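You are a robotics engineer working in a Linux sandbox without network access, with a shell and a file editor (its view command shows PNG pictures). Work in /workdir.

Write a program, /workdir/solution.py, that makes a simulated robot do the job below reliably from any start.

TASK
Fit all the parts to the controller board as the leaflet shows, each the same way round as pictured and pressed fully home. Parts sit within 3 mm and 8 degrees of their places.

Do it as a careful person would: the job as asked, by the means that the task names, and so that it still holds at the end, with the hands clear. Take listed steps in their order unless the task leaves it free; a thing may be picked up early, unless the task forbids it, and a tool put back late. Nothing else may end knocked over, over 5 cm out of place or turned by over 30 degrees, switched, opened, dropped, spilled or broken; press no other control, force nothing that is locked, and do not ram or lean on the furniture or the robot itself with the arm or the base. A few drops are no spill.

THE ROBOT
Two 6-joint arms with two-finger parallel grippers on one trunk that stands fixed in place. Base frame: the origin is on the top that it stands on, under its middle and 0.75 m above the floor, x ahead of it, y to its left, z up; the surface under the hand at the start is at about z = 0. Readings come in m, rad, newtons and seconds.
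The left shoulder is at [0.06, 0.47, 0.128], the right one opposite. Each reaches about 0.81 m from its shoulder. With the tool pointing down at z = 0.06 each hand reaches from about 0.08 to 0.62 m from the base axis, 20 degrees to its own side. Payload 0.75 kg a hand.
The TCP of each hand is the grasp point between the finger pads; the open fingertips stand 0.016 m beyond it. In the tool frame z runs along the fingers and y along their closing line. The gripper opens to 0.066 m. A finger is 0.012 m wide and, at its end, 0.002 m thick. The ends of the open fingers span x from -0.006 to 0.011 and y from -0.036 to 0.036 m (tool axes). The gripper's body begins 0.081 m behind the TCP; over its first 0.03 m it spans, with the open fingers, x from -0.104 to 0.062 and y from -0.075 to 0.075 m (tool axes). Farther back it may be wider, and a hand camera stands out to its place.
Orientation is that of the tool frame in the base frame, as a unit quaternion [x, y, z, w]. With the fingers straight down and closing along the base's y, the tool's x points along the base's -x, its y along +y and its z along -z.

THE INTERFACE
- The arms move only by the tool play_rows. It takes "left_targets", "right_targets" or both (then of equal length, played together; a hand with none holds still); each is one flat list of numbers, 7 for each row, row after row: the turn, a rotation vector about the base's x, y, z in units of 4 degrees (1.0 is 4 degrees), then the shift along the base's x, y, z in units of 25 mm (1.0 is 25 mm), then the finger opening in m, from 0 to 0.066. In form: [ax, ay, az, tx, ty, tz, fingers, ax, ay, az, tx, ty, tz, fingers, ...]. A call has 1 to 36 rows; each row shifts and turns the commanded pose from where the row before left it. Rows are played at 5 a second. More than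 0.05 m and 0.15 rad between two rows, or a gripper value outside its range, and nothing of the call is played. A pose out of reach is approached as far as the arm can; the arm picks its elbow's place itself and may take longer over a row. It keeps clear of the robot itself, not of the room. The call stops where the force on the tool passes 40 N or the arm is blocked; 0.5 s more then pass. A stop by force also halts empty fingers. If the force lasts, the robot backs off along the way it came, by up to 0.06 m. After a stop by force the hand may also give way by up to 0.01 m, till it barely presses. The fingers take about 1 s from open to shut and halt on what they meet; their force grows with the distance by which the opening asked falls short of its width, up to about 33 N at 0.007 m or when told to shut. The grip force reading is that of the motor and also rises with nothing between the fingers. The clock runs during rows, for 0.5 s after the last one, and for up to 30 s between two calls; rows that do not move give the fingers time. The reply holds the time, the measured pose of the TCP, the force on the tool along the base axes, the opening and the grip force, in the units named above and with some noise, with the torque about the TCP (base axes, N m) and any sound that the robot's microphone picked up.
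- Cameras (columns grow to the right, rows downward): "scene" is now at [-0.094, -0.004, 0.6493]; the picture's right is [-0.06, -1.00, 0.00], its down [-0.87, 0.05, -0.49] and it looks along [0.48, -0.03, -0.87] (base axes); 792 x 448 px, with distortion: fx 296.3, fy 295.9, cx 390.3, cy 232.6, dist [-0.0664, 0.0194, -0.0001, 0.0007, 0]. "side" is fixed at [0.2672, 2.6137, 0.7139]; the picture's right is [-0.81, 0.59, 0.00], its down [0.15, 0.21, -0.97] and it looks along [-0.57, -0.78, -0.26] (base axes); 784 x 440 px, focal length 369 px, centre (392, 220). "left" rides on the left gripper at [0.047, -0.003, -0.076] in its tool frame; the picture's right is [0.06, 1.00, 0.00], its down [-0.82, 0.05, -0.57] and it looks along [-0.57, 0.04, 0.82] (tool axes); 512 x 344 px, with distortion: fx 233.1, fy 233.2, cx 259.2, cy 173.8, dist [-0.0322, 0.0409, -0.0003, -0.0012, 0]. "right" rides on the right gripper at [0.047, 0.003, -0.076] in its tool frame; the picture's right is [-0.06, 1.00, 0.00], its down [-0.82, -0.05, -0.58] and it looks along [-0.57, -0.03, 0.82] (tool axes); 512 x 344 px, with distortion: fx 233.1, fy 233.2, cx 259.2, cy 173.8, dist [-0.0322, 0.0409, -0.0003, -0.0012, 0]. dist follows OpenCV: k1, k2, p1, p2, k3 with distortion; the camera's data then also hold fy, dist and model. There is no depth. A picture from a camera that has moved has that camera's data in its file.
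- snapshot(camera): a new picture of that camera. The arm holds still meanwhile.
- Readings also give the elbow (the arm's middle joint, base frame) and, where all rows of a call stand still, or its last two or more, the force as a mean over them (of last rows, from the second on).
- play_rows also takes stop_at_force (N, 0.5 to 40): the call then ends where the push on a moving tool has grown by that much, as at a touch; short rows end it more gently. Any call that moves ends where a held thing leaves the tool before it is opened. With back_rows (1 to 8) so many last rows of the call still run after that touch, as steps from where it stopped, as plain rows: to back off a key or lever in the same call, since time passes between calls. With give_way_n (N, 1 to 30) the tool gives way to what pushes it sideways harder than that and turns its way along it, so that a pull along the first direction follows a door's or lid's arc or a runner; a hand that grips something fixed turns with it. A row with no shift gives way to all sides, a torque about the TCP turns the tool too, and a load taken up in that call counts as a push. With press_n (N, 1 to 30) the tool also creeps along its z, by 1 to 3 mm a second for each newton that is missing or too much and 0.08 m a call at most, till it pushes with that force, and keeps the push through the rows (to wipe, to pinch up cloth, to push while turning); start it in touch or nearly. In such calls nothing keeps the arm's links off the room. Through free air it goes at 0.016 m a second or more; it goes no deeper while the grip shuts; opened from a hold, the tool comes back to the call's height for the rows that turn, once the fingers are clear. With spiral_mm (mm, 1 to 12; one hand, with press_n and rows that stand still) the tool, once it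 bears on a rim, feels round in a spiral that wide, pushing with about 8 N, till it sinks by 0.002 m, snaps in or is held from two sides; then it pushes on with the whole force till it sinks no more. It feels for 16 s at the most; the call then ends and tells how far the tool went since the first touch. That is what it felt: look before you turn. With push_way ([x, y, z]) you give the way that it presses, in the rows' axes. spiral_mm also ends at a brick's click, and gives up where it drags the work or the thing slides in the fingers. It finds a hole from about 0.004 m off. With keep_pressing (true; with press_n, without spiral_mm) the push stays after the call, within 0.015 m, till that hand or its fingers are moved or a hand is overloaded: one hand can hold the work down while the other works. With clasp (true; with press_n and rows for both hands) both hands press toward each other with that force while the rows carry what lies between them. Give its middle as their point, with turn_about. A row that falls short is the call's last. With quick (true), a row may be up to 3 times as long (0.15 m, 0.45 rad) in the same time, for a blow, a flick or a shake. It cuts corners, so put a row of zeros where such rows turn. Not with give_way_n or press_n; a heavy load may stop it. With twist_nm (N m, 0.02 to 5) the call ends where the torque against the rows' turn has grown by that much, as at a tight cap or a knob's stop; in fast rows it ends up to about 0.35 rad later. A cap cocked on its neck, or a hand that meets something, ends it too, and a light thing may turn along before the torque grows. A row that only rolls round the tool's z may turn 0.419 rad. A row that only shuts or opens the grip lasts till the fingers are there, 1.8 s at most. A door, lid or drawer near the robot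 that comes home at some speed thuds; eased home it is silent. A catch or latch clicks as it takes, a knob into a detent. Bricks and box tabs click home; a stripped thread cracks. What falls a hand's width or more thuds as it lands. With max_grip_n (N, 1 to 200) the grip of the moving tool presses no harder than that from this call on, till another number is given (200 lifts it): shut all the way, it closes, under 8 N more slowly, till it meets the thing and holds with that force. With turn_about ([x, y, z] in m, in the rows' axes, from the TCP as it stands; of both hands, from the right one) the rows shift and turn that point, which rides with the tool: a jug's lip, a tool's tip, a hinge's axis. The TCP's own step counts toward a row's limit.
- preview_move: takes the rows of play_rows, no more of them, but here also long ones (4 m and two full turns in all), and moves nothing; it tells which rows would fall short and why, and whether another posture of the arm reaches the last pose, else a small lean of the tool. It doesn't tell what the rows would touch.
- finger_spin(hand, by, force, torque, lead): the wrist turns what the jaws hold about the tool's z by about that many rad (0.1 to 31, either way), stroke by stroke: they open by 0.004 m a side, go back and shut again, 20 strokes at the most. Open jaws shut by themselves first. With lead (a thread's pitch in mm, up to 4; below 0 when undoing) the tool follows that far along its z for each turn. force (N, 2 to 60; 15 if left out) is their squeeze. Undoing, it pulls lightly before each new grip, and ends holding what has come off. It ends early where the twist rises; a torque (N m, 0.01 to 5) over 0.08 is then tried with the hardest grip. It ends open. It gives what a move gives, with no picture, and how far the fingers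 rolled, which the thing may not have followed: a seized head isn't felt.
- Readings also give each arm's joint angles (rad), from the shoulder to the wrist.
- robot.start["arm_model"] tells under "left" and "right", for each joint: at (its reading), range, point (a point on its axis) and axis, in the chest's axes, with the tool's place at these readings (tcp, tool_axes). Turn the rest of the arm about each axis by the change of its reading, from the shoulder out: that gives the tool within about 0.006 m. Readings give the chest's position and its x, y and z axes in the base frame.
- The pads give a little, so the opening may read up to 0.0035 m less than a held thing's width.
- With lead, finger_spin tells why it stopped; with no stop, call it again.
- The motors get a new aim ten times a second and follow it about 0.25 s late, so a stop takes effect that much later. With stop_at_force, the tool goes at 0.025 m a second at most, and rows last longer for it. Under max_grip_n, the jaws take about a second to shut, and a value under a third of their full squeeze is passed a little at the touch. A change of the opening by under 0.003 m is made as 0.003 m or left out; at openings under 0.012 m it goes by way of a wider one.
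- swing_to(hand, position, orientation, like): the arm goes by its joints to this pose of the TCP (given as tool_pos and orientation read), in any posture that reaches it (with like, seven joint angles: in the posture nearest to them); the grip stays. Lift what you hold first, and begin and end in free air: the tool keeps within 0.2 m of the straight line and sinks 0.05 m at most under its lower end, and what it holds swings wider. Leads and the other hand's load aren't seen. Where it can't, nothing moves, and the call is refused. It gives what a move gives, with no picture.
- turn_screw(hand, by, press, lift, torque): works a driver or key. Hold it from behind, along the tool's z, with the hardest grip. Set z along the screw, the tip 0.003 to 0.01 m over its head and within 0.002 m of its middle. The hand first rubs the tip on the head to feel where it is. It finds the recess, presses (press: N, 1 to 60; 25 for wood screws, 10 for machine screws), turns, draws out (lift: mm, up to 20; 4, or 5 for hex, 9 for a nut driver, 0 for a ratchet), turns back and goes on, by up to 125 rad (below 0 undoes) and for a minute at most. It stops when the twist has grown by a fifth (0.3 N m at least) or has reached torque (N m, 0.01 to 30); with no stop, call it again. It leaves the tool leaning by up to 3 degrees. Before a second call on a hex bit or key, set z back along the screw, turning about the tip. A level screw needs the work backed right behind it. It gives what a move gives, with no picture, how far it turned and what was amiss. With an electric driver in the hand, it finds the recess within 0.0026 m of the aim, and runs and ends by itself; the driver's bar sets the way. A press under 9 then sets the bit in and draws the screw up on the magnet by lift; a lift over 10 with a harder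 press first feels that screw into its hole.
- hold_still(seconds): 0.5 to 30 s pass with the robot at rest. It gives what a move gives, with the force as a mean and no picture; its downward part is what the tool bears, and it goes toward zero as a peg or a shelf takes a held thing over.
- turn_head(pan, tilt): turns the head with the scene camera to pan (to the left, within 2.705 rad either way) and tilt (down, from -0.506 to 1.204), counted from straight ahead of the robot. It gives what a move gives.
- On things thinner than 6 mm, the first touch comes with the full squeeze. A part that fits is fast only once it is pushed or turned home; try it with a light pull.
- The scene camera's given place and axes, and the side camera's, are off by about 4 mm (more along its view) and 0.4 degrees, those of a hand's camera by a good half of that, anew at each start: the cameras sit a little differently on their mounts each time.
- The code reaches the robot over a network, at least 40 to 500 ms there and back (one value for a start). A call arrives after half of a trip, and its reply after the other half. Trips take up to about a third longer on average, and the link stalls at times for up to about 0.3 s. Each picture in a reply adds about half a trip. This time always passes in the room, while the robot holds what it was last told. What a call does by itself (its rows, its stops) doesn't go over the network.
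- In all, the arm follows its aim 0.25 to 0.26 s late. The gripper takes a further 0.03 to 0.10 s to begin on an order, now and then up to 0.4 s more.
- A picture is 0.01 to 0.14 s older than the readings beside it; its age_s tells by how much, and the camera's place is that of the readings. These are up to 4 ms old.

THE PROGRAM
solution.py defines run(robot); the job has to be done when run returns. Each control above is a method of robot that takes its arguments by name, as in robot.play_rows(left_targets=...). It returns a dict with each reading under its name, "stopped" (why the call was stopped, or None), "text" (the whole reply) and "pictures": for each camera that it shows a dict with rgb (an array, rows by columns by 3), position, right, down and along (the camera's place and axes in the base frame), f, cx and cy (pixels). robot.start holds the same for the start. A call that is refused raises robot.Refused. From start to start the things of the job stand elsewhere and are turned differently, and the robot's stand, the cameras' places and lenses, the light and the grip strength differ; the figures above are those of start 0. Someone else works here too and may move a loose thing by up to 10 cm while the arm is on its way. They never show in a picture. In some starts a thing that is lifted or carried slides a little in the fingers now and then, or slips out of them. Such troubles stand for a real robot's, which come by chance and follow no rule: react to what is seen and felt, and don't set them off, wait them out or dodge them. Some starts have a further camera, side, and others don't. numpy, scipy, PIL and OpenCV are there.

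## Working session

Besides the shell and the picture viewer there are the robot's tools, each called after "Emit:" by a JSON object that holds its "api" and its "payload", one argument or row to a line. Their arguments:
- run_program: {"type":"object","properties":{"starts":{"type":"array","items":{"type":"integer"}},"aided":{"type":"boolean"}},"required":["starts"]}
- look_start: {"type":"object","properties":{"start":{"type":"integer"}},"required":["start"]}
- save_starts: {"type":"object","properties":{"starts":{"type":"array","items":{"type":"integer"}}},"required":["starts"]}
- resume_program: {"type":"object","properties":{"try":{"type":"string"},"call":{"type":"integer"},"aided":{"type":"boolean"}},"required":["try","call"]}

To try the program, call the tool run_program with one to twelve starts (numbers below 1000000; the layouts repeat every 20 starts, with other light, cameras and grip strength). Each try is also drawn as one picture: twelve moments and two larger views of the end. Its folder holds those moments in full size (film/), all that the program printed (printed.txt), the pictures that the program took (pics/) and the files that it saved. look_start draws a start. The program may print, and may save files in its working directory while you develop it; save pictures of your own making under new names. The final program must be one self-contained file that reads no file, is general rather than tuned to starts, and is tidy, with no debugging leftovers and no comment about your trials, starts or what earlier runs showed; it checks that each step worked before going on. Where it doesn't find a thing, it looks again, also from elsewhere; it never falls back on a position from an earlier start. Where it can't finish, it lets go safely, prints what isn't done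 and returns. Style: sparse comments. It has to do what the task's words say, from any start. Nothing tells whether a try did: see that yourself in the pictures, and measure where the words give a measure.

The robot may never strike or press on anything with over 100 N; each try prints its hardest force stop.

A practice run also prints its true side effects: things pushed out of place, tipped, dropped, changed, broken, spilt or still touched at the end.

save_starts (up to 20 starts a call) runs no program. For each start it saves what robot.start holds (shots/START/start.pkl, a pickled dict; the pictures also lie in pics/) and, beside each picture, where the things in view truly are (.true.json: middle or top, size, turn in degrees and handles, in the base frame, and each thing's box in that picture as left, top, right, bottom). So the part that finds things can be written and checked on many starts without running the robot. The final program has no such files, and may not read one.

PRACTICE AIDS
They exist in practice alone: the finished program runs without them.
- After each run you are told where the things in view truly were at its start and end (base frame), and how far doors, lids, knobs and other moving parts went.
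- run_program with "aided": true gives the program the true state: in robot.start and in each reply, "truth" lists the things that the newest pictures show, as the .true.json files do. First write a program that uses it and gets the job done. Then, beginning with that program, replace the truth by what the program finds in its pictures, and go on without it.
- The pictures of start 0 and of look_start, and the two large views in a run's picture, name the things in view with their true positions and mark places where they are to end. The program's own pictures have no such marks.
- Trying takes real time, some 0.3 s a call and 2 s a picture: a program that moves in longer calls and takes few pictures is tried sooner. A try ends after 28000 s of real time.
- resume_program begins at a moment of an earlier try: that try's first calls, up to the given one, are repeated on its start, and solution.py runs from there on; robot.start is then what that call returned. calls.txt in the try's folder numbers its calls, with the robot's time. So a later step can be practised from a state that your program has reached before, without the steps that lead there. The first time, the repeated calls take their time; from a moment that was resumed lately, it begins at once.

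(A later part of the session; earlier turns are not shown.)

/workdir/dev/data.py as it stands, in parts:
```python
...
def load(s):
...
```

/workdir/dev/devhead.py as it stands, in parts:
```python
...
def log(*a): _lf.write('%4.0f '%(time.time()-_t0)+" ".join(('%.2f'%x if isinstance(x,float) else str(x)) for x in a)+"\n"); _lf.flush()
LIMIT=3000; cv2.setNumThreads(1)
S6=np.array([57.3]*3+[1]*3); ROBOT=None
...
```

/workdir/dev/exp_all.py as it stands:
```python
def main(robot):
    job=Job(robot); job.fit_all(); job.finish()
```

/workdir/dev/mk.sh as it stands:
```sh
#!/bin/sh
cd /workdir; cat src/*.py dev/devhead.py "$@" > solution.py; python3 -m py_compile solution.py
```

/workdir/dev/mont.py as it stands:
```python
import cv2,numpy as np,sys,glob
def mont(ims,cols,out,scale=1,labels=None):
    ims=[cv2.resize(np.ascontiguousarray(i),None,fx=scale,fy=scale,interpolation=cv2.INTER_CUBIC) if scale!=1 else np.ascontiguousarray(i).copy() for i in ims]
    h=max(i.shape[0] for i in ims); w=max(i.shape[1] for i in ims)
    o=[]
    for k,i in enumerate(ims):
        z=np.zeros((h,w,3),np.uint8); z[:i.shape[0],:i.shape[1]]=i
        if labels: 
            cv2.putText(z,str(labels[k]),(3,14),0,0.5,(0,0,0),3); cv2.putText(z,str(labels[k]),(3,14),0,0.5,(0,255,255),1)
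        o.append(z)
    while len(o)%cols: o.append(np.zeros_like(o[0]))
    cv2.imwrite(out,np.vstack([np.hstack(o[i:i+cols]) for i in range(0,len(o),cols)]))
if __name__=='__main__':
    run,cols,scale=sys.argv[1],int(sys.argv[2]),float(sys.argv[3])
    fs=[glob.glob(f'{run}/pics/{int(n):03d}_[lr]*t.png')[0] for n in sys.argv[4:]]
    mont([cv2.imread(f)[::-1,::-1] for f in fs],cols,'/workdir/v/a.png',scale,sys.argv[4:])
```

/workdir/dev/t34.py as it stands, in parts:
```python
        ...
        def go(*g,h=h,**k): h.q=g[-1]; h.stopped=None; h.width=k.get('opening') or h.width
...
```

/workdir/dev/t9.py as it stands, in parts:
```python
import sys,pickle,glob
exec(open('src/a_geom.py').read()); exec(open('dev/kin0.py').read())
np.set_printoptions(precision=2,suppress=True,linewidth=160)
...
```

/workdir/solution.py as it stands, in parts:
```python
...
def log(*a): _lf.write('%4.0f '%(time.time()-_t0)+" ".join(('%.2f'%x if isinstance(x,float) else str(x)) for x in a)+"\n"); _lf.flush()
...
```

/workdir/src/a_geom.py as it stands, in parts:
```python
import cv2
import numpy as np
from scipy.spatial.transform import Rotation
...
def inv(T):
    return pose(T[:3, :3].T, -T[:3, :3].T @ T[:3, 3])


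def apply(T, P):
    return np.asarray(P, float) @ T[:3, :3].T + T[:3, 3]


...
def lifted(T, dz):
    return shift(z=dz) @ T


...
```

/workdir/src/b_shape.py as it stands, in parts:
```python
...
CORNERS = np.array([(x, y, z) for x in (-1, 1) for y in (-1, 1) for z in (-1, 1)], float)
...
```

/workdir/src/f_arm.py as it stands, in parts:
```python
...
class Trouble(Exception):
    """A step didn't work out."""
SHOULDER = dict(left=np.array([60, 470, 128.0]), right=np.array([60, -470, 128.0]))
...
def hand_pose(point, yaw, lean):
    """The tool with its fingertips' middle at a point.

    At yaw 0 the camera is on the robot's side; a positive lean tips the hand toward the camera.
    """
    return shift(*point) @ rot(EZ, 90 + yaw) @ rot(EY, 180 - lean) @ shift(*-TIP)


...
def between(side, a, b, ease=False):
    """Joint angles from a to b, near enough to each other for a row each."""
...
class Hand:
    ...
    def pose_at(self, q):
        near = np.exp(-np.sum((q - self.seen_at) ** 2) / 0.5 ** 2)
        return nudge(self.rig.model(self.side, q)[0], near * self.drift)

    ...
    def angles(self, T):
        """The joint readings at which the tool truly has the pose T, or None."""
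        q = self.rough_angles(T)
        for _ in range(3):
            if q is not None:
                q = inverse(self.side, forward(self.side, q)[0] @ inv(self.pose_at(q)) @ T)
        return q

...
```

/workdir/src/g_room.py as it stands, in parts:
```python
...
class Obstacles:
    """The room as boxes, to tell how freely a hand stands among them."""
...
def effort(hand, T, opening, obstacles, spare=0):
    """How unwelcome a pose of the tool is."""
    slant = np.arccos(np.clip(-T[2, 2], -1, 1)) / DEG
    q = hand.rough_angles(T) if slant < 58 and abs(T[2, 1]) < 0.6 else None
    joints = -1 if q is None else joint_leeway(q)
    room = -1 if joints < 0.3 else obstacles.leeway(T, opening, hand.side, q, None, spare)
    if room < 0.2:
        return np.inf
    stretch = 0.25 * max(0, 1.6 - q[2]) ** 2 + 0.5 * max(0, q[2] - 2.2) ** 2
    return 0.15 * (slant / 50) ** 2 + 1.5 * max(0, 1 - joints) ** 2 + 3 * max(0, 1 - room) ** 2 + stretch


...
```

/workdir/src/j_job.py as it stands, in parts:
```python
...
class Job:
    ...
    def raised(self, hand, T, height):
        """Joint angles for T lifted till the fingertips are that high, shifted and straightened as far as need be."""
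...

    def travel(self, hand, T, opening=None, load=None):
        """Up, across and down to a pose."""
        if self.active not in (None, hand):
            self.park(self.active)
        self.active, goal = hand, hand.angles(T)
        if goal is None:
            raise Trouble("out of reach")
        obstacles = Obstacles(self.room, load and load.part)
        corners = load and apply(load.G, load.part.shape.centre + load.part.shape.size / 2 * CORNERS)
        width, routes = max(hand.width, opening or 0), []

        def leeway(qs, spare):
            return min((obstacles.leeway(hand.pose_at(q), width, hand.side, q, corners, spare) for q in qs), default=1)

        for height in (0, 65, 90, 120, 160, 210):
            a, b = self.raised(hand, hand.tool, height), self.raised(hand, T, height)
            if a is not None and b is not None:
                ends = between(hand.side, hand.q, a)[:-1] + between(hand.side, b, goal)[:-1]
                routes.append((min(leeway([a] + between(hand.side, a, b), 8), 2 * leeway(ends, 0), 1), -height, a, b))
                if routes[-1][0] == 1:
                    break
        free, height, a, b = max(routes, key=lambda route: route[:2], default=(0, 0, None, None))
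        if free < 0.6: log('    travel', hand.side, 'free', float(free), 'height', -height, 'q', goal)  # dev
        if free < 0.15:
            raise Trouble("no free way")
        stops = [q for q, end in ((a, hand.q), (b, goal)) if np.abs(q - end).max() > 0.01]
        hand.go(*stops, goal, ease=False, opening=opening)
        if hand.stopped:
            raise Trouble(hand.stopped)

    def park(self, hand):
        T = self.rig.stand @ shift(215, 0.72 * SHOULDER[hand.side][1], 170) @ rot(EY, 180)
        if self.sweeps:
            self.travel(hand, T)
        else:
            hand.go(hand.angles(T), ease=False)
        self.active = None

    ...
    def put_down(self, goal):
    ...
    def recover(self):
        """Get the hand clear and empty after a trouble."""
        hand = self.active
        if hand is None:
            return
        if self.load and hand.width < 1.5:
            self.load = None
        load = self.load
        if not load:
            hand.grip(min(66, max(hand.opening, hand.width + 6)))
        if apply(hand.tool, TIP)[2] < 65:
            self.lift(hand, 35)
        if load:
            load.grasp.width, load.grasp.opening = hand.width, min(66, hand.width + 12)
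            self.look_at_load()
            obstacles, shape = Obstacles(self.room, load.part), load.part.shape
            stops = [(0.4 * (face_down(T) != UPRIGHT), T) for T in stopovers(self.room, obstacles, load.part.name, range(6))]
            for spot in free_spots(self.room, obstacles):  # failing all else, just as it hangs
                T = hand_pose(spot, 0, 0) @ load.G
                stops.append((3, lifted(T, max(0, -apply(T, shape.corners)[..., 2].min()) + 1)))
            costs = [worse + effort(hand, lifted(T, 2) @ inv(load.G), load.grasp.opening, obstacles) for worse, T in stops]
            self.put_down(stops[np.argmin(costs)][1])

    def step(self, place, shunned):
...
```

```bash
cd /workdir && export OMP_NUM_THREADS=1 && cat dev/t34.py && python3 - <<'E'
p='src/j_job.py'; s=open(p).read()
old=s[s.index("        for height in (0, 65, 90, 120, 160, 210):"):s.index("        hand.go(*stops, goal, ease=False, opening=opening)")]
new='''        for via_x, height in product((None, 0, -90, 90), (0, 65, 90, 120, 160, 210)):
            a, b = self.raised(hand, hand.tool, height), self.raised(hand, T, height)
            if a is None or b is None:
                continue
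            via = [] if via_x is None else [hand.angles(hand_pose((via_x, -10, max(height, 110)), 0, 0))]
            way = [a] + [np.r_[q[:5], (a[5] + b[5]) / 2] for q in via if q is not None] + [b]
            across = [a] + [q for start, end in zip(way, way[1:]) for q in between(hand.side, start, end)]
            ends = between(hand.side, hand.q, a)[:-1] + between(hand.side, b, goal)[:-1]
            routes.append((min(leeway(across, 8), 2 * leeway(ends, 0), 1), way))
            if routes[-1][0] == 1 or (height == 210 and max(free for free, _ in routes) > 0.6):
                break
        free, way = max(routes, key=lambda route: route[0], default=(0, None))
        if free < 0.6 or len(way) > 2: log('    travel', hand.side, 'free', float(free), way and len(way), 'q', goal)  # dev
        if free < 0.15:
            raise Trouble("no free way")
        stops = [q for q in way if min(np.abs(q - hand.q).max(), np.abs(q - goal).max()) > 0.01]
'''
s=s.replace(old,new); open(p,'w').write(s)
p='src/a_geom.py'; s=open(p).read()
s=s.replace("import cv2\n","from itertools import product\n\nimport cv2\n",1); open(p,'w').write(s)
E
cat src/h_find.py
```

```text
from lib import *
import lib; lib.log=print; lib.S6=np.array([57.3]*3+[1]*3)
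def restore(path):
    d=pickle.load(open('/workdir/runs/'+path+'.pkl','rb')); job=Job.__new__(Job); job.rig=Rig(); job.rig.__dict__.update(d['rig']); job.room=Room(job.rig)
    job.room.board,job.room.leaflet=d['board'],d['leaflet']; job.hands=[]
    for p in d['parts']: q=Part(p['name'],p['T']); q.__dict__.update(p); job.room.parts.append(q)
    for s in d['hands']: h=Hand.__new__(Hand); h.__dict__.update(s); h.rig=job.rig; job.hands.append(h)
    job.active={h.side:h for h in job.hands}.get(d['active']); job.sweeps=1; job.load=None; return job,d
def fake(job):
    for h in job.hands:
        def go(*g,h=h,**k): h.q=g[-1]; h.stopped=None; h.width=k.get('opening') or h.width
        h.go=go
if __name__=='__main__':
  import os,random
  random.seed(1); fs=glob.glob('/workdir/runs/030_start12/ck_*.pkl')+[f for f in glob.glob('/workdir/runs/030_start9/ck_*.pkl') if int(f.split('_')[-1][:-4])<620]
  for f in fs:
    job,d=restore(f[14:-4])
    if d['load']: continue
    fake(job); place=d['place']; part=min([p for p in job.room.parts if p.name==place[0] and not p.place],key=lambda p:norm(p.middle[:2]-place[1:])-1000*p.handled)
    pl=Plan(job.room,job.hands,part,place); h=pl.hand
    try:
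        job.travel(h,lifted(pl.grasp.at(part.T,job.room),30),pl.grasp.opening); h.q=h.angles(pl.grasp.at(part.T,job.room)); h.width=pl.grasp.width; L=Load(h,part,pl.grasp); job.lift(h,30)
        goal=pl.stopover if pl.stopover is not None else lifted(seat(place),5); job.travel(h,lifted(goal,25)@inv(L.G),load=L); part.T=goal; job.park(h)
    except Trouble as e: print(f,place,e)
    if place[0]=='power' or pl.cost>3: print(place,part.middle,pl.cost,h.side,pl.grasp.key,goal[:3,3])
# ---------------------------------------------------------------- finding the parts

def fit_part(room, part, views, T, prior, reaches, about=None, but=None):
    """Fit a part from the pose T on; the prior is about its middle unless another frame is given."""
    frame = pose(t=apply(T, part.shape.centre)) if about is None else about
    bodies = room.bodies()
    number = room.number(but or part) if (but or part) in room.parts else len(bodies)
    bodies[number:number + 1] = [(part.shape, T)]
    fit = Fit(views, bodies, [number], frame, prior, reaches, most=300)
    fit.T = fit.T @ inv(frame) @ T
    return fit


def laid_flat(room, name, T):
    """The nearest pose in which the part rests on a level floor."""
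    middle, rest = apply(T, SHAPES[name].centre), resting(name, face_down(T))
    M = T[:3, :3] @ rest[:3, :3].T
    yaw = np.arctan2(M[1, 0] - M[0, 1], M[0, 0] + M[1, 1]) / DEG
    return shift(*middle[:2], room.floor(middle)) @ rot(EZ, yaw) @ rest


def refine(room, part, views, reaches=(10, 7, 5, 3, 2), but=None):
    """Fit a loose part freely, then as lying flat if that suits the pictures as well."""
    fit = fit_part(room, part, views, part.T, stiffness(np.array([4, 4, 10]), np.array([5, 5, 1.5])), reaches, but=but)
    flat = laid_flat(room, part.name, fit.T)
    off = gap(flat @ shift(*part.shape.centre), fit.T @ shift(*part.shape.centre))
    if norm(off[:3]) < 9 * DEG and abs(off[5]) < 3:
        lying = fit_part(room, part, views, flat, stiffness(np.array([0.2, 0.2, 5]), np.array([3, 3, 0.3])), (4, 3, 2, 2), but=but)
        if lying.support > 0.85 * fit.support:
            lying.level = True
            return lying
    fit.level = False
    return fit


TONE = np.array([[1, 1, 1], [1.5, 0, -1.5], [-1, 2, -1]], np.float32).T / 3  # brightness and two hues
NOMINAL = np.log(PALETTE + 12) @ TONE
LOW, HIGH = (pick(0.8 * NOMINAL, 1.15 * NOMINAL) + np.float32(s * 0.015) for pick, s in ((np.minimum, -1), (np.maximum, 1)))
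LOW[:, 0], HIGH[:, 0] = NOMINAL[:, 0] - 0.5, NOMINAL[:, 0] + 0.3
MAIN_COLOUR = {"processor": "navy", "relay": "orange", "driver": "red", "red fuse": "red", "blue fuse": "blue",
               "terminal": "green", "knob": "black", "power": "grey"}
LYING = dict(processor=(2, 3, 4, 5), driver=range(6), knob=(0, 4, 5))
OUTLINES = {name: Shape(shape.solids[(shape.half.prod(1) > 1.5) & (shape.material != MATERIAL["maroon"])], 9)
            for name, shape in SHAPES.items()}


def tones(view, room, uv):
    """Brightness and hues at pixels, as they would be under the palette's light."""
    if not hasattr(view, "light"):
        grid = np.mgrid[6:view.w:12, 6:view.h:12].reshape(2, -1).T.astype(float)
        hits, P = Hits(view, room.bodies(), grid), view.ground(grid, 0)
        plain = view.shows(grid) & (hits.body >= 0) & (hits.material < 2) & (np.abs(P[:, :2] + (0, 40)) < (390, 165)).all(1)
        light = np.log(view.sample(grid) + 12) @ TONE - NOMINAL[hits.material]
        view.light = np.median(light[plain], 0) if plain.any() else np.zeros(3, np.float32)
    return np.log(view.sample(uv) + 12) @ TONE - view.light


class Patch:
    """A view drawn onto a level grid, with how much better a material explains each cell than the known room."""

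    def __init__(self, view, room, but, middle, half, cell, unknown=0.6):
        X, Y = np.meshgrid(*(np.arange(-round(h / cell), round(h / cell) + 1) * cell for h in half))
        self.P = middle + np.stack([X, Y, 0 * X], -1)
        local = apply(inv(view.T), self.P)
        self.view, self.uv = view, view.pixel(local)
        self.tone = tones(view, room, self.uv)
        self.noise = np.float32((0.12, 0.012, 0.012)) + np.exp(-self.tone[..., :1]) * np.float32((0, 2, 2))
        bodies = [body for body in room.bodies() if but is None or body[1] is not but.T]
        self.hits = h = Hits(view, bodies + [(SHEET, room.leaflet)], self.uv)
        known = (h.body < len(bodies)) & (np.abs(view.ground(self.uv, 0)[..., 0]) < 405)
        self.shown = view.shows(self.uv) & (local[..., 2] > 20)
        near = np.ones((2 * round(1.7 / cell) + 1,) * 2)
        low, high = cv2.erode(self.lowest(h.material, h.up), near), cv2.dilate(HIGH[h.material], near)
        self.odd = np.where(known, self.misfit(low, high), np.float32(unknown))
        self.gains = {}

    @staticmethod
    def lowest(material, up):
        return LOW[material] - np.multiply.outer(1 - up.clip(0), np.float32((0.9, 0, 0)))

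    def misfit(self, low, high):
        out = np.sum((np.maximum(0, np.maximum(low - self.tone, self.tone - high)) / self.noise) ** 2, -1)
        return out / (out + 6)

    def unlike(self, material):
        return self.misfit(self.lowest(material, np.float32(0.3)), HIGH[material])

    def gain(self, material):
        if material not in self.gains:
            self.gains[material] = (self.shown * (self.odd - 0.7 * self.unlike(material))).astype(np.float32)
        return self.gains[material]

    def scores(self, shape, T, rim):
        """The gain from a body at each shift by up to rim cells."""
        h = Hits(self.view, [(shape, T)], self.uv[rim:-rim, rim:-rim])
        return sum(cv2.matchTemplate(self.gain(m), ((h.material == m) & (h.body == 0)).astype(np.float32), cv2.TM_CCORR)
                   for m in set(shape.material))

    def score(self, shape, T):
        """The gain from a body just there, and the number of cells that it covers."""
        h = Hits(self.view, [(shape, T)], self.uv)
        covered = (h.depth < self.hits.depth + 2) & (h.body == 0) & self.shown
        misfit = self.misfit(self.lowest(h.material, h.up), HIGH[h.material])
        return np.array([np.sum(covered * (self.odd - 0.7 * misfit)), covered.sum()])


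def clear_views(views, spot, most):
    """The views that show a spot largest."""
    around = spot + 9 * FACES
    size = [view.shows(view.project(around)).mean() ** 3 * unit(view.T[:3, 3] - spot)[2] / norm(view.T[:3, 3] - spot) ** 2
            * (apply(inv(view.T), spot)[2] > 30) for view in views]
    return [views[k] for k in np.argsort(size)[::-1][:most] if size[k] > 0.2 * max(size)]


def identify(room, names, spot, views, but=None):
    """Which of the named parts lies near a spot, and how. but is that part, if the room already holds it."""
    rim, half = (18, 52) if "processor" in names else (12, 36)
    patches = [Patch(view, room, but, np.r_[spot[:2], room.floor(spot) + 7], (half, half), 1.0) for view in views]
    guesses = []
    for name in names:
        for face in LYING.get(name, (0, 3, 4, 5)):
            rest, options = resting(name, face), []
            for level in room.levels(spot):
                for yaw in range(0, 360, 360 if name == "knob" and face else 15):
                    T = shift(*spot[:2], level) @ rot(EZ, yaw) @ rest
                    _, top, _, at = cv2.minMaxLoc(sum(patch.scores(OUTLINES[name], T, rim) for patch in patches))
                    options.append((top, name, yaw, shift(*np.array(at) - rim) @ T))
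            for _ in range(2):
                if options:
                    best = max(options, key=lambda option: option[0])
                    guesses.append(best)
                    options = [option for option in options if abs(wrap(option[2] - best[2])) > 60]
    guesses.sort(key=lambda guess: -guess[0])
    starts = [(name, T) for top, name, _, T in guesses[:4] if top >= min(0.7 * guesses[0][0], guesses[0][0])]
    starts += [(but.name, but.T)] if but else []

    def rated(name, T):
        fit = refine(room, Part(name, T), views, (6, 5, 4, 3, 2), but)
        gain, area = sum(patch.score(SHAPES[name], fit.T) for patch in patches)
        fit.name, fit.share, fit.merit = name, gain / (area + 20), gain * (0.3 + fit.quality)
        fit.convincing = fit.quality > 0.3 and fit.share > 0.3
        return fit

    best = max((rated(*start) for start in starts), key=lambda fit: fit.merit)
    if best.quality < 0.42 and best.share > 0.12:  # it may lean on something
        for name, T in starts:
            middle = apply(T, SHAPES[name].centre)
            for axis in FACES[:4]:
                fit = rated(name, shift(*middle) @ rot(rot(EZ, heading(T[:3, np.abs(T[2, :3]).argmin()]))[:3, :3] @ axis, 17)
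                            @ shift(*-middle) @ T)
                best = fit if fit.merit > 1.05 * best.merit else best
    return best


def roughness(room, part, view, side):
    """How uneven a plug's front (-1) or back (1) looks, or None if it doesn't show. The screws are on the front."""
    wide = part.shape.high[0] - 1.6
    x, z = np.mgrid[-wide:wide:0.5, 4:12.2:0.5].reshape(2, -1)
    P = apply(part.T, np.c_[x, 0 * x + side * 6.8, z])
    uv = view.project(P)
    seen = view.shows(uv) & (Hits(view, room.bodies(), uv).body == room.number(part))
    if side * part.T[:3, 1] @ unit(view.T[:3, 3] - P[0]) < 0.3 or seen.mean() < 0.6:
        return None
    tone, trend = np.log(view.sample(uv[seen]) + 12), np.c_[np.ones_like(x), x, z, x * x, z * z][seen]
    return float(np.std(tone - trend @ np.linalg.lstsq(trend, tone, rcond=None)[0]))


def candidates(room, views, colour, most):
    """Spots where the views have something of a colour that the known room doesn't explain."""
    cell, found = 3.0, []
    total, seen = 0, 0.3
    for view in views:
        key = [part.T.tobytes() for part in room.parts]
        if getattr(view, "known", None) != key:
            view.known, view.patch = key, Patch(view, room, None, np.array([0, -10, 13.0]), (402, 190), cell, 0)
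        patch = view.patch
        sight = view.T[:3, 3] - patch.P
        weight = patch.shown * (200 * unit(sight)[..., 2] / np.linalg.norm(sight, axis=-1)) ** 3
        total, seen = total + weight * patch.odd * (1 - patch.unlike(MATERIAL[colour])), seen + weight
    votes = cv2.GaussianBlur(total / seen, (0, 0), 4 / cell) * np.where(room.floor(patch.P) > MAT, 0.25, 1)
    while len(found) < most and votes.max() > 0.03:
        found.append(patch.P.reshape(-1, 3)[votes.argmax()])
        votes[np.linalg.norm(patch.P - found[-1], axis=-1) < 17] = 0
    return found


def find_leaflet(room, views):
    """The leaflet's pose, by its dark pictures of the board and the blank paper round them."""
    dark = [(a, b) for a in (90, 115, 141, 166) for b in (25, 50, 74)]
    dark += [(-72, 58), (-55, 73), (-45, 48), (-20, 40), (-20, 66), (10, 33), (0, 55), (-170, 228), (-135, 225)]
    blank = [(a, b) for a in (58, 195) for b in (15, 45, 75)]
    blank += [(100, 5), (155, 5), (100, 97), (155, 97), (-88, 22), (-50, 15), (-88, 88), (20, 90), (-150, 262)]
    sign = np.r_[np.ones(len(dark)), -np.ones(len(blank))]
    spots = np.c_[dark + blank, 0 * sign]
    feet = np.mgrid[-220:221:8, 100:251:7, 0:1].reshape(3, -1).T
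    turns = [rot(EZ, yaw) @ SHEET_LEAN for yaw in range(-21, 22, 3)]
    P = np.array([feet[:, None] + apply(T, spots) for T in turns]).reshape(-1, len(spots), 3)
    total, seen = 0, 0.5
    for view in views:
        r, g, b = np.log(view.rgb + 10).transpose(2, 0, 1)
        green = cv2.GaussianBlur((4 * (g - np.maximum(r, b))).clip(0, 1), (0, 0), 2.5)
        uv = view.project(P).astype(np.float32)
        shown = view.shows(uv)
        total, seen = total + shown * view.sample(uv, green), seen + shown
    k = ((total / seen) @ sign).argmax()
    T = shift(*feet[k % len(feet)]) @ turns[k // len(feet)]
    bodies = room.bodies() + [(SHEET, T)]
    fit = Fit(clear_views(views, apply(T, (128, 50, 0)), 5), bodies, [len(bodies) - 1], T,
              stiffness(np.array([0.1, 0.1, 3]), np.array([8, 8, 0.2])), (9, 7, 5, 3, 2), most=250)
    return fit.T if fit.quality > 0.3 else T
```

```bash
cd /workdir && export OMP_NUM_THREADS=1 && python3 - <<'E'
p='src/j_job.py'; s=open(p).read()
old=s[s.index("    def travel(self, hand, T"):s.index("    def park(self")]
new='''    def route(self, hand, T, opening, load):
        """Joint angles that lead up, across and down to a pose, by way of the board's middle if need be; or None."""
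        goal, obstacles, routes = hand.angles(T), Obstacles(self.room, load and load.part), [(0.15, None)]
        if goal is None:
            return None
        corners = load and apply(load.G, load.part.shape.centre + load.part.shape.size / 2 * CORNERS)

        def leeway(qs, spare):
            return min((obstacles.leeway(hand.pose_at(q), opening, hand.side, q, corners, spare) for q in qs), default=1)

        for via_x in (None, 0, -90, 90):
            for height in (0, 65, 90, 120, 160, 210):
                a, b = self.raised(hand, hand.tool, height), self.raised(hand, T, height)
                if a is None or b is None:
                    continue
                via = None if via_x is None else hand.angles(hand_pose((via_x, -10, max(height, 110)), 0, 0))
                way = [a, b] if via is None else [a, np.r_[via[:5], (a[5] + b[5]) / 2], b]
                across = [a] + [q for start, end in zip(way, way[1:]) for q in between(hand.side, start, end)]
                ends = between(hand.side, hand.q, a)[:-1] + between(hand.side, b, goal)[:-1]
                stops = [q for q in way if min(np.abs(q - hand.q).max(), np.abs(q - goal).max()) > 0.01]
                routes.append((min(leeway(across, 8), 2 * leeway(ends, 0), 1), stops + [goal]))
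                if routes[-1][0] == 1:
                    break
            free, stops = max(routes, key=lambda route: route[0])
            if free > 0.6:
                break
        if free < 0.6 or via_x is not None: log('    route', hand.side, 'free', float(free), via_x, 'q', goal)  # dev
        return stops

    def travel(self, hand, T, opening=None, load=None):
        if self.active not in (None, hand):
            self.park(self.active)
        self.active = hand
        stops = self.route(hand, T, max(hand.width, opening or 0), load)
        if not stops:
            raise Trouble("no free way")
        hand.go(*stops, ease=False, opening=opening)
        if hand.stopped:
            raise Trouble(hand.stopped)

'''
s=s.replace(old,new)
s=s.replace('''            self.put_down(stops[np.argmin(costs)][1])
''','''            best = [stops[k][1] for k in np.argsort(costs)[:12]]
            self.put_down(next((T for T in best if self.route(hand, lifted(T, 25) @ inv(load.G), hand.width, load)), best[0]))
''')
open(p,'w').write(s)
p='src/a_geom.py'; s=open(p).read()
s=s.replace("from itertools import product\n\n","",1); open(p,'w').write(s)
p='src/g_room.py'; s=open(p).read()
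s=s.replace('''    return 0.15 * (slant / 50) ** 2 + 1.5 * max(0, 1 - joints) ** 2 + 3 * max(0, 1 - room) ** 2 + stretch
''','''    across = max(0, np.sign(SHOULDER[hand.side][1]) * T[0, 3] - 100) / 400
    return 0.15 * (slant / 50) ** 2 + 1.5 * max(0, 1 - joints) ** 2 + 3 * max(0, 1 - room) ** 2 + stretch + across
''')
open(p,'w').write(s)
E
cat dev/lib.py | head -20; cd dev && time python3 t34.py
```

```text
import sys,pickle,glob,time,json; sys.path.insert(0,'/workdir/dev')
for f in sorted(glob.glob('/workdir/src/*.py')): exec(compile(open(f).read(),f,'exec'))
from mont import mont
np.set_printoptions(precision=2,suppress=True,linewidth=170)
def tp(r,h): return pose(Rotation.from_quat(r[h+'_orientation']).as_matrix(),np.array(r[h+'_tool_pos'])*1000)
def overlay(v,bodies,chosen,s=2,crop=None,mask=False,gamma=1):
    im=(255*(cv2.resize(v.rgb,None,fx=s,fy=s,interpolation=cv2.INTER_CUBIC).clip(0,255)/255)**gamma).astype(np.uint8)[...,::-1].copy()
    if mask: im[cv2.resize(v.clear,None,fx=s,fy=s,interpolation=cv2.INTER_NEAREST)==0,2]=160
    if chosen:
        E=Edges(v,bodies,chosen,learn=True,most=3000)
        if E.count:
            tg,w=E.match(E.P,2); uv=v.project(E.P); w=w*np.exp(-(tg-np.sum(uv*E.normal,1))**2)
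            for i,u in enumerate(uv): cv2.circle(im,tuple(((u+.5)*s*16-8).astype(int)),12,(0,255,255) if w[i]>.15 else (255,0,255),-1,cv2.LINE_AA,4)
    if crop is not None:
        u=(v.project(np.array(crop[0],float))+.5)*s; im=cv2.getRectSubPix(im,(int(crop[1]*s),)*2,tuple(map(float,u)))
    return im[::-1,::-1]
FM=pickle.load(open('/workdir/dev/finger.pkl','rb'))[3]
def replay(run,pics,verbose=True,opening=66):
    """pics: list of (hand,picture); returns located views"""
    st={h:json.load(open(f'{run}/pics/000_{h}.json')) for h in FM}
    route left free 1.0 0 q [-1.14  0.53  1.63 -1.08  0.77  1.65]
('power', 42, -42.1) [ 104.2  -152.     10.72] 1.6204128044052615 right (1, -1, -42, 10, 0) [ 104.29 -152.05    7.45]
('driver', -20, 43.1) [-140.13 -152.      7.35] 3.513679344171819 left (2, -1, 0, 10, 0) [-140.13 -146.5     7.81]
real	2m0.354s
user	2m0.220s
sys	0m0.100s
```

```bash
cd /workdir && sed -i 's/^LIMIT=3000/LIMIT=4500/' dev/devhead.py && dev/mk.sh dev/exp_all.py
```

```text
(no output)
```

Emit:
{"api": "run_program", "payload": {
  "starts": [0,1,3,6,7,14,16,2],
  "aided": true
}}

```text
start 0: the program ran to its end; ended at 1749 s after 755 calls; force stops 0; side effects: none; picture: runs/031_start0/film.png
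truly, at the start (base frame, m): processor module middle [0.275, 0.251, 0.008], turned 58.0 degrees; driver module middle [0.391, -0.205, 0.014], turned -174.0 degrees; driver module middle [0.364, 0.235, 0.012], turned 78.0 degrees; driver module middle [0.45, 0.158, 0.012], turned 78.0 degrees; plug-in relay middle [0.331, -0.193, 0.014], turned -53.0 degrees; plug-in relay middle [0.399, -0.328, 0.014], turned -55.0 degrees; blade fuse middle [0.312, 0.172, 0.008], turned -61.0 degrees; blade fuse middle [0.316, 0.076, 0.008], turned -145.0 degrees; terminal plug middle [0.343, -0.39, 0.007], turned -67.0 degrees; terminal plug middle [0.398, -0.374, 0.007], turned -156.0 degrees; terminal plug middle [0.316, -0.268, 0.013], turned -36.0 degrees; power plug middle [0.391, -0.268, 0.012], turned -21.0 degrees; speed knob middle [0.225, -0.216, 0.014], turned 58.0 degrees; controller board middle [0.325, -0.07, 0.023], turned -90.0 degrees; controller leaflet middle [0.579, -0.153, 0.133], turned -99.0 degrees; controller kit board middle [0.325, -0.07, 0.008], turned -90.0 degrees
truly, at the end (base frame, m): processor module middle [0.324, -0.015, 0.033], turned -90.0 degrees; driver module middle [0.367, -0.05, 0.036], turned -90.0 degrees; driver module middle [0.367, -0.092, 0.036], turned -90.0 degrees; driver module middle [0.367, -0.008, 0.036], turned -90.0 degrees; plug-in relay middle [0.367, -0.136, 0.04], turned -90.0 degrees; plug-in relay middle [0.324, -0.136, 0.04], turned -90.0 degrees; blade fuse middle [0.324, -0.066, 0.034], turned -90.0 degrees; blade fuse middle [0.324, -0.1, 0.034], turned -90.0 degrees; terminal plug middle [0.282, -0.08, 0.035], turned -90.0 degrees; terminal plug middle [0.282, -0.042, 0.035], turned -90.0 degrees; terminal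 plug middle [0.282, -0.004, 0.035], turned -90.0 degrees; power plug middle [0.282, -0.112, 0.035], turned -90.0 degrees; speed knob middle [0.282, -0.142, 0.037], turned 59.0 degrees; test lead middle [0.204, 0.437, 0.009]; test lead middle [0.288, 0.437, 0.009]; test lead middle [0.372, 0.437, 0.009]
processor at (-55, 0): fitted
driver at (-62, 43.1): fitted
driver at (-20, 43.1): fitted
driver at (22, 43.1): fitted
relay at (66, 43.1): fitted
relay at (66, 0): fitted
red fuse at (-5, 0): fitted
blue fuse at (30, 0): fitted
terminal at (-66, -42.1): fitted
terminal at (-28, -42.1): fitted
terminal at (10, -42.1): fitted
power at (42, -42.1): fitted
knob at (72.1, -42.1): fitted

start 1: the program ran to its end; ended at 2112 s after 803 calls; force stops 0; side effects: none; picture: runs/031_start1/film.png
truly, at the start (base frame, m): processor module middle [0.407, 0.166, 0.014], turned -83.0 degrees; driver module middle [0.321, 0.124, 0.014], turned 90.0 degrees; driver module middle [0.349, -0.22, 0.014], turned -119.0 degrees; driver module middle [0.347, 0.192, 0.014], turned -102.0 degrees; plug-in relay middle [0.42, -0.065, 0.014], turned 157.0 degrees; plug-in relay middle [0.283, -0.353, 0.014], turned -1.0 degrees; blade fuse middle [0.352, 0.232, 0.002], turned 164.0 degrees; blade fuse middle [0.414, 0.226, 0.005], turned -166.0 degrees; terminal plug middle [0.422, -0.18, 0.013], turned -138.0 degrees; terminal plug middle [0.279, -0.194, 0.013], turned 62.0 degrees; terminal plug middle [0.301, -0.386, 0.007], turned -5.0 degrees; power plug middle [0.393, -0.377, 0.006], turned 153.0 degrees; speed knob middle [0.221, -0.195, 0.014], turned -123.0 degrees; controller board middle [0.325, -0.07, 0.023], turned -90.0 degrees; controller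 kit board middle [0.325, -0.07, 0.008], turned -90.0 degrees; controller leaflet middle [0.593, -0.167, 0.133], turned -94.0 degrees
truly, at the end (base frame, m): processor module middle [0.324, -0.015, 0.032], turned -90.0 degrees; driver module middle [0.367, -0.008, 0.036], turned -90.0 degrees; driver module middle [0.367, -0.05, 0.036], turned -90.0 degrees; driver module middle [0.368, -0.092, 0.036], turned -90.0 degrees; plug-in relay middle [0.367, -0.136, 0.04], turned -90.0 degrees; plug-in relay middle [0.324, -0.136, 0.04], turned -89.0 degrees; blade fuse middle [0.324, -0.065, 0.034], turned -90.0 degrees; blade fuse middle [0.324, -0.1, 0.034], turned -89.0 degrees; terminal plug middle [0.282, -0.042, 0.035], turned -90.0 degrees; terminal plug middle [0.282, -0.004, 0.035], turned -90.0 degrees; terminal plug middle [0.282, -0.08, 0.035], turned -90.0 degrees; power plug middle [0.282, -0.112, 0.035], turned -90.0 degrees; speed knob middle [0.282, -0.142, 0.037], turned -118.0 degrees; test lead middle [0.204, 0.437, 0.009]; test lead middle [0.288, 0.437, 0.009]; test lead middle [0.372, 0.438, 0.009]
processor at (-55, 0): fitted
driver at (-62, 43.1): fitted
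driver at (-20, 43.1): fitted
driver at (22, 43.1): fitted
relay at (66, 43.1): fitted
relay at (66, 0): fitted
red fuse at (-5, 0): fitted
blue fuse at (30, 0): fitted
terminal at (-66, -42.1): fitted
terminal at (-28, -42.1): fitted
terminal at (10, -42.1): fitted
power at (42, -42.1): fitted
knob at (72.1, -42.1): fitted

start 3: the program ran to its end; ended at 1692 s after 717 calls; force stops 0; side effects: none; picture: runs/031_start3/film.png
truly, at the start (base frame, m): processor module middle [0.374, 0.343, 0.008], turned 58.0 degrees; driver module middle [0.345, 0.164, 0.014], turned -113.0 degrees; driver module middle [0.314, 0.364, 0.012], turned -149.0 degrees; driver module middle [0.423, 0.352, 0.01], turned 120.0 degrees; plug-in relay middle [0.397, -0.104, 0.014], turned 39.0 degrees; plug-in relay middle [0.419, 0.102, 0.014], turned 17.0 degrees; blade fuse middle [0.304, 0.2, 0.008], turned 66.0 degrees; blade fuse middle [0.417, 0.257, 0.008], turned 56.0 degrees; terminal plug middle [0.409, -0.182, 0.013], turned -78.0 degrees; terminal plug middle [0.398, -0.296, 0.007], turned 178.0 degrees; terminal plug middle [0.314, -0.104, 0.013], turned 77.0 degrees; power plug middle [0.416, -0.248, 0.012], turned 52.0 degrees; speed knob middle [0.223, 0.137, 0.014], turned -88.0 degrees; controller board middle [0.325, 0.03, 0.023], turned -90.0 degrees; controller kit board middle [0.325, 0.03, 0.008], turned -90.0 degrees; controller leaflet middle [0.586, -0.035, 0.133], turned -88.0 degrees
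truly, at the end (base frame, m): processor module middle [0.324, 0.085, 0.033], turned -90.0 degrees; driver module middle [0.367, 0.092, 0.036], turned -90.0 degrees; driver module middle [0.367, 0.008, 0.036], turned -90.0 degrees; driver module middle [0.367, 0.05, 0.036], turned -90.0 degrees; plug-in relay middle [0.367, -0.036, 0.04], turned -90.0 degrees; plug-in relay middle [0.324, -0.036, 0.04], turned -90.0 degrees; blade fuse middle [0.324, 0.035, 0.034], turned -90.0 degrees; blade fuse middle [0.324, 0.0, 0.034], turned -91.0 degrees; terminal plug middle [0.282, 0.058, 0.035], turned -90.0 degrees; terminal plug middle [0.282, 0.02, 0.035], turned -91.0 degrees; terminal plug middle [0.282, 0.096, 0.035], turned -90.0 degrees; power plug middle [0.282, -0.012, 0.035], turned -91.0 degrees; speed knob middle [0.282, -0.042, 0.037], turned -86.0 degrees; orange t-shirt middle [0.365, -0.514, 0.039], its own corners (two of the hem, then the upper outer ends) [[0.37, -0.433, 0.006], [0.388, -0.509, 0.005], [0.267, -0.53, 0.005], [0.438, -0.453, 0.007]], the middle of its top edge [0.312, -0.606, 0.006], 17% lying open; shirt tub middle [0.355, -0.505, 0.04], turned 180.0 degrees; test lead middle [0.204, 0.537, 0.009]
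processor at (-55, 0): fitted
driver at (-62, 43.1): fitted
driver at (-20, 43.1): fitted
driver at (22, 43.1): fitted
relay at (66, 43.1): fitted
relay at (66, 0): fitted
red fuse at (-5, 0): fitted
blue fuse at (30, 0): fitted
terminal at (-66, -42.1): fitted
terminal at (-28, -42.1): fitted
terminal at (10, -42.1): fitted
power at (42, -42.1): fitted
knob at (72.1, -42.1): fitted

start 6: the program ran to its end; ended at 1611 s after 716 calls; force stops 0; side effects: none; picture: runs/031_start6/film.png
truly, at the start (base frame, m): processor module middle [0.425, 0.172, 0.014], turned -140.0 degrees; driver module middle [0.302, 0.116, 0.014], turned 112.0 degrees; driver module middle [0.396, 0.241, 0.008], turned 75.0 degrees; driver module middle [0.283, 0.228, 0.01], turned 22.0 degrees; plug-in relay middle [0.275, -0.346, 0.014], turned -40.0 degrees; plug-in relay middle [0.321, -0.355, 0.014], turned 107.0 degrees; blade fuse middle [0.416, 0.09, 0.008], turned 107.0 degrees; blade fuse middle [0.361, 0.106, 0.008], turned 95.0 degrees; terminal plug middle [0.38, -0.333, 0.013], turned 0.0 degrees; terminal plug middle [0.394, -0.373, 0.008], turned -25.0 degrees; terminal plug middle [0.416, -0.231, 0.013], turned -156.0 degrees; power plug middle [0.414, -0.304, 0.012], turned 126.0 degrees; controller board middle [0.325, -0.07, 0.023], turned -90.0 degrees; controller kit board middle [0.325, -0.07, 0.008], turned -90.0 degrees; controller leaflet middle [0.561, -0.137, 0.133], turned -93.0 degrees; test lead middle [0.288, 0.437, 0.009]
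truly, at the end (base frame, m): processor module middle [0.324, -0.015, 0.033], turned -90.0 degrees; terminal plug middle [0.282, -0.08, 0.035], turned -89.0 degrees; terminal plug middle [0.282, -0.004, 0.035], turned -90.0 degrees; power plug middle [0.282, -0.112, 0.035], turned -88.0 degrees; speed knob middle [0.282, -0.142, 0.037], turned -178.0 degrees; test lead middle [0.204, 0.437, 0.009]; test lead middle [0.288, 0.437, 0.009]; test lead middle [0.372, 0.438, 0.009]; test lead middle [0.456, 0.438, 0.009]; lead board middle [0.456, 0.468, 0.003], turned 0.0 degrees; controller board middle [0.325, -0.07, 0.023], turned -90.0 degrees; shirt tub middle [0.355, -0.605, 0.04], turned -180.0 degrees; controller kit board middle [0.325, -0.07, 0.008], turned -90.0 degrees; orange t-shirt middle [0.365, -0.614, 0.039], its own corners (two of the hem, then the upper outer ends) [[0.37, -0.533, 0.006], [0.388, -0.609, 0.005], [0.267, -0.63, 0.005], [0.438, -0.553, 0.007]], the middle of its top edge [0.313, -0.706, 0.006], 17% lying open; test lead middle [0.54, 0.437, 0.009]; controller leaflet middle [0.561, -0.137, 0.133], turned -93.0 degrees
truly, parts that move: brown mailer left inner wall turns from 90 (shut) to 0 (open) degrees: 0 at the start, 0 to 0 on the way, 0 at the end
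processor at (-55, 0): fitted
driver at (-62, 43.1): fitted
driver at (-20, 43.1): fitted
driver at (22, 43.1): fitted
relay at (66, 43.1): fitted
relay at (66, 0): fitted
red fuse at (-5, 0): fitted
blue fuse at (30, 0): fitted
terminal at (-66, -42.1): fitted
terminal at (-28, -42.1): fitted
terminal at (10, -42.1): fitted
power at (42, -42.1): fitted
knob at (72.1, -42.1): fitted

start 7: the program ran to its end; ended at 1945 s after 784 calls; force stops 0; side effects: none; picture: runs/031_start7/film.png
truly, at the start (base frame, m): processor module middle [0.295, 0.253, 0.008], turned -120.0 degrees; driver module middle [0.251, 0.243, 0.012], turned -51.0 degrees; driver module middle [0.301, -0.212, 0.014], turned 121.0 degrees; driver module middle [0.276, 0.129, 0.014], turned -170.0 degrees; plug-in relay middle [0.419, -0.353, 0.014], turned 101.0 degrees; plug-in relay middle [0.31, -0.34, 0.014], turned -70.0 degrees; blade fuse middle [0.423, 0.029, 0.008], turned 168.0 degrees; blade fuse middle [0.383, 0.136, 0.008], turned 151.0 degrees; terminal plug middle [0.419, -0.113, 0.013], turned 28.0 degrees; terminal plug middle [0.409, -0.256, 0.013], turned 70.0 degrees; terminal plug middle [0.281, -0.386, 0.007], turned -63.0 degrees; power plug middle [0.414, -0.195, 0.012], turned 75.0 degrees; controller board middle [0.325, -0.07, 0.023], turned -90.0 degrees; controller kit board middle [0.325, -0.07, 0.008], turned -90.0 degrees; controller leaflet middle [0.612, -0.095, 0.133], turned -87.0 degrees; test lead middle [0.288, 0.437, 0.009]
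truly, at the end (base frame, m): plug-in relay middle [0.324, -0.137, 0.04], turned -90.0 degrees; blade fuse middle [0.324, -0.101, 0.034], turned -90.0 degrees; terminal plug middle [0.282, -0.081, 0.035], turned -89.0 degrees; power plug middle [0.282, -0.113, 0.035], turned -89.0 degrees; speed knob middle [0.282, -0.142, 0.037], turned 161.0 degrees; test lead middle [0.204, 0.437, 0.009]; test lead middle [0.288, 0.437, 0.009]; test lead middle [0.372, 0.438, 0.009]; test lead middle [0.456, 0.438, 0.009]; lead board middle [0.456, 0.468, 0.003], turned 0.0 degrees; controller board middle [0.325, -0.07, 0.023], turned -90.0 degrees; controller kit board middle [0.325, -0.07, 0.008], turned -90.0 degrees; shirt tub middle [0.355, -0.605, 0.04], turned -180.0 degrees; orange t-shirt middle [0.365, -0.614, 0.039], its own corners (two of the hem, then the upper outer ends) [[0.37, -0.533, 0.006], [0.388, -0.609, 0.005], [0.267, -0.63, 0.005], [0.438, -0.553, 0.007]], the middle of its top edge [0.313, -0.706, 0.006], 17% lying open; test lead middle [0.54, 0.437, 0.009]; badge board middle [0.293, -0.32, -0.269], turned -90.0 degrees
processor at (-55, 0): fitted
driver at (-62, 43.1): fitted
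driver at (-20, 43.1): fitted
driver at (22, 43.1): fitted
relay at (66, 43.1): fitted
relay at (66, 0): fitted
red fuse at (-5, 0): fitted
blue fuse at (30, 0): fitted
terminal at (-66, -42.1): fitted
terminal at (-28, -42.1): fitted
terminal at (10, -42.1): fitted
power at (42, -42.1): fitted
knob at (72.1, -42.1): fitted

start 14: the program ran to its end; ended at 2047 s after 772 calls; force stops 0; side effects: none; picture: runs/031_start14/film.png
truly, at the start (base frame, m): processor module middle [0.284, 0.353, 0.008], turned 2.0 degrees; driver module middle [0.418, 0.208, 0.014], turned 153.0 degrees; driver module middle [0.375, 0.311, 0.014], turned 36.0 degrees; driver module middle [0.31, 0.255, 0.014], turned -63.0 degrees; plug-in relay middle [0.345, -0.231, 0.014], turned 116.0 degrees; plug-in relay middle [0.423, -0.122, 0.014], turned 3.0 degrees; blade fuse middle [0.292, 0.231, 0.008], turned 84.0 degrees; blade fuse middle [0.379, 0.347, 0.002], turned -6.0 degrees; terminal plug middle [0.414, -0.174, 0.013], turned -169.0 degrees; terminal plug middle [0.301, -0.274, 0.008], turned 34.0 degrees; terminal plug middle [0.369, -0.284, 0.007], turned -37.0 degrees; power plug middle [0.302, -0.102, 0.012], turned 165.0 degrees; controller board middle [0.325, 0.03, 0.023], turned -90.0 degrees; controller kit board middle [0.325, 0.03, 0.008], turned -90.0 degrees; controller leaflet middle [0.571, -0.019, 0.133], turned -90.0 degrees; test lead middle [0.372, 0.538, 0.009]
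truly, at the end (base frame, m): driver module middle [0.367, 0.008, 0.036], turned -90.0 degrees; driver module middle [0.367, 0.05, 0.036], turned -90.0 degrees; blade fuse middle [0.324, 0.035, 0.034], turned -90.0 degrees; blade fuse middle [0.324, 0.0, 0.034], turned -90.0 degrees; terminal plug middle [0.282, 0.096, 0.035], turned -90.0 degrees; terminal plug middle [0.282, 0.058, 0.035], turned -90.0 degrees; terminal plug middle [0.282, 0.02, 0.035], turned -90.0 degrees; test lead middle [0.204, 0.537, 0.009]; orange t-shirt middle [0.365, -0.514, 0.039], its own corners (two of the hem, then the upper outer ends) [[0.37, -0.433, 0.006], [0.388, -0.509, 0.005], [0.267, -0.53, 0.005], [0.438, -0.453, 0.007]], the middle of its top edge [0.313, -0.606, 0.006], 17% lying open; shirt tub middle [0.355, -0.505, 0.04], turned -180.0 degrees; test lead middle [0.288, 0.537, 0.009]; test lead middle [0.372, 0.538, 0.009]; test lead middle [0.456, 0.538, 0.009]; controller board middle [0.325, 0.03, 0.023], turned -90.0 degrees; controller kit board middle [0.325, 0.03, 0.008], turned -90.0 degrees; lead board middle [0.456, 0.568, 0.003], turned 0.0 degrees
processor at (-55, 0): fitted
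driver at (-62, 43.1): fitted
driver at (-20, 43.1): fitted
driver at (22, 43.1): fitted
relay at (66, 43.1): fitted
relay at (66, 0): fitted
red fuse at (-5, 0): fitted
blue fuse at (30, 0): fitted
terminal at (-66, -42.1): fitted
terminal at (-28, -42.1): fitted
terminal at (10, -42.1): fitted
power at (42, -42.1): fitted
knob at (72.1, -42.1): fitted

start 16: the program ran to its end; ended at 1899 s after 817 calls; force stops 0; side effects: none; picture: runs/031_start16/film.png
truly, at the start (base frame, m): processor module middle [0.255, 0.308, 0.008], turned -147.0 degrees; driver module middle [0.332, 0.188, 0.014], turned 169.0 degrees; driver module middle [0.382, 0.293, 0.012], turned -75.0 degrees; driver module middle [0.417, -0.013, 0.014], turned -114.0 degrees; plug-in relay middle [0.388, -0.294, 0.014], turned -18.0 degrees; plug-in relay middle [0.425, -0.347, 0.008], turned -108.0 degrees; blade fuse middle [0.421, 0.12, 0.008], turned -122.0 degrees; blade fuse middle [0.417, 0.201, 0.008], turned 47.0 degrees; terminal plug middle [0.314, -0.212, 0.013], turned 150.0 degrees; terminal plug middle [0.273, -0.325, 0.007], turned 143.0 degrees; terminal plug middle [0.348, -0.159, 0.013], turned 154.0 degrees; power plug middle [0.316, -0.281, 0.012], turned 64.0 degrees; speed knob middle [0.223, -0.193, 0.014], turned 125.0 degrees; controller board middle [0.325, -0.02, 0.023], turned -90.0 degrees; controller kit board middle [0.325, -0.02, 0.008], turned -90.0 degrees; controller leaflet middle [0.587, -0.042, 0.133], turned -100.0 degrees
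truly, at the end (base frame, m): processor module middle [0.323, 0.035, 0.033], turned -90.0 degrees; driver module middle [0.367, 0.0, 0.036], turned -90.0 degrees; driver module middle [0.367, -0.042, 0.036], turned -91.0 degrees; driver module middle [0.366, 0.042, 0.036], turned -90.0 degrees; plug-in relay middle [0.367, -0.086, 0.04], turned -90.0 degrees; plug-in relay middle [0.324, -0.087, 0.04], turned -90.0 degrees; blade fuse middle [0.324, -0.016, 0.034], turned -90.0 degrees; blade fuse middle [0.324, -0.051, 0.034], turned -91.0 degrees; terminal plug middle [0.282, -0.031, 0.035], turned -91.0 degrees; terminal plug middle [0.282, 0.008, 0.035], turned -90.0 degrees; terminal plug middle [0.282, 0.046, 0.036], turned -90.0 degrees; power plug middle [0.282, -0.062, 0.035], turned -90.0 degrees; speed knob middle [0.282, -0.092, 0.037], turned 119.0 degrees; test lead middle [0.204, 0.487, 0.009]; test lead middle [0.288, 0.487, 0.009]; test lead middle [0.372, 0.488, 0.009]
processor at (-55, 0): fitted
driver at (-62, 43.1): fitted
driver at (-20, 43.1): fitted
driver at (22, 43.1): fitted
relay at (66, 43.1): fitted
relay at (66, 0): fitted
red fuse at (-5, 0): fitted
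blue fuse at (30, 0): fitted
terminal at (-66, -42.1): fitted
terminal at (-28, -42.1): fitted
terminal at (10, -42.1): fitted
power at (42, -42.1): fitted
knob at (72.1, -42.1): fitted

start 2: the program ran to its end; ended at 2216 s after 963 calls; force stops 0; side effects: none; picture: runs/031_start2/film.png
truly, at the start (base frame, m): processor module middle [0.346, 0.26, 0.008], turned 118.0 degrees; driver module middle [0.426, 0.07, 0.014], turned 163.0 degrees; driver module middle [0.276, 0.255, 0.008], turned 42.0 degrees; driver module middle [0.453, -0.049, 0.012], turned 96.0 degrees; plug-in relay middle [0.335, 0.068, 0.014], turned 24.0 degrees; plug-in relay middle [0.279, -0.212, 0.014], turned 103.0 degrees; blade fuse middle [0.31, 0.238, 0.002], turned -52.0 degrees; blade fuse middle [0.405, 0.206, 0.008], turned 108.0 degrees; terminal plug middle [0.302, -0.331, 0.013], turned 1.0 degrees; terminal plug middle [0.423, -0.239, 0.013], turned 104.0 degrees; terminal plug middle [0.364, -0.242, 0.013], turned 9.0 degrees; power plug middle [0.39, -0.201, 0.012], turned 163.0 degrees; speed knob middle [0.244, -0.248, 0.014], turned 104.0 degrees; controller board middle [0.325, -0.07, 0.023], turned -90.0 degrees; controller kit board middle [0.325, -0.07, 0.008], turned -90.0 degrees; controller leaflet middle [0.556, -0.064, 0.133], turned -91.0 degrees
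truly, at the end (base frame, m): processor module middle [0.324, -0.016, 0.032], turned -91.0 degrees; driver module middle [0.366, -0.051, 0.036], turned -91.0 degrees; driver module middle [0.366, -0.093, 0.036], turned -90.0 degrees; driver module middle [0.367, -0.009, 0.036], turned -90.0 degrees; plug-in relay middle [0.323, -0.137, 0.04], turned -90.0 degrees; plug-in relay middle [0.366, -0.137, 0.04], turned -90.0 degrees; blade fuse middle [0.323, -0.066, 0.034], turned -91.0 degrees; blade fuse middle [0.323, -0.101, 0.034], turned -91.0 degrees; terminal plug middle [0.282, -0.042, 0.035], turned -90.0 degrees; terminal plug middle [0.282, -0.004, 0.035], turned -91.0 degrees; terminal plug middle [0.281, -0.08, 0.035], turned -90.0 degrees; power plug middle [0.281, -0.112, 0.035], turned -91.0 degrees; speed knob middle [0.281, -0.142, 0.037], turned 105.0 degrees; test lead middle [0.204, 0.437, 0.009]; test lead middle [0.288, 0.437, 0.009]; test lead middle [0.372, 0.438, 0.009]
processor at (-55, 0): fitted
driver at (-62, 43.1): fitted
driver at (-20, 43.1): fitted
driver at (22, 43.1): fitted
relay at (66, 43.1): fitted
relay at (66, 0): fitted
red fuse at (-5, 0): fitted
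blue fuse at (30, 0): fitted
terminal at (-66, -42.1): fitted
terminal at (-28, -42.1): fitted
terminal at (10, -42.1): fitted
power at (42, -42.1): fitted
knob at (72.1, -42.1): fitted
```

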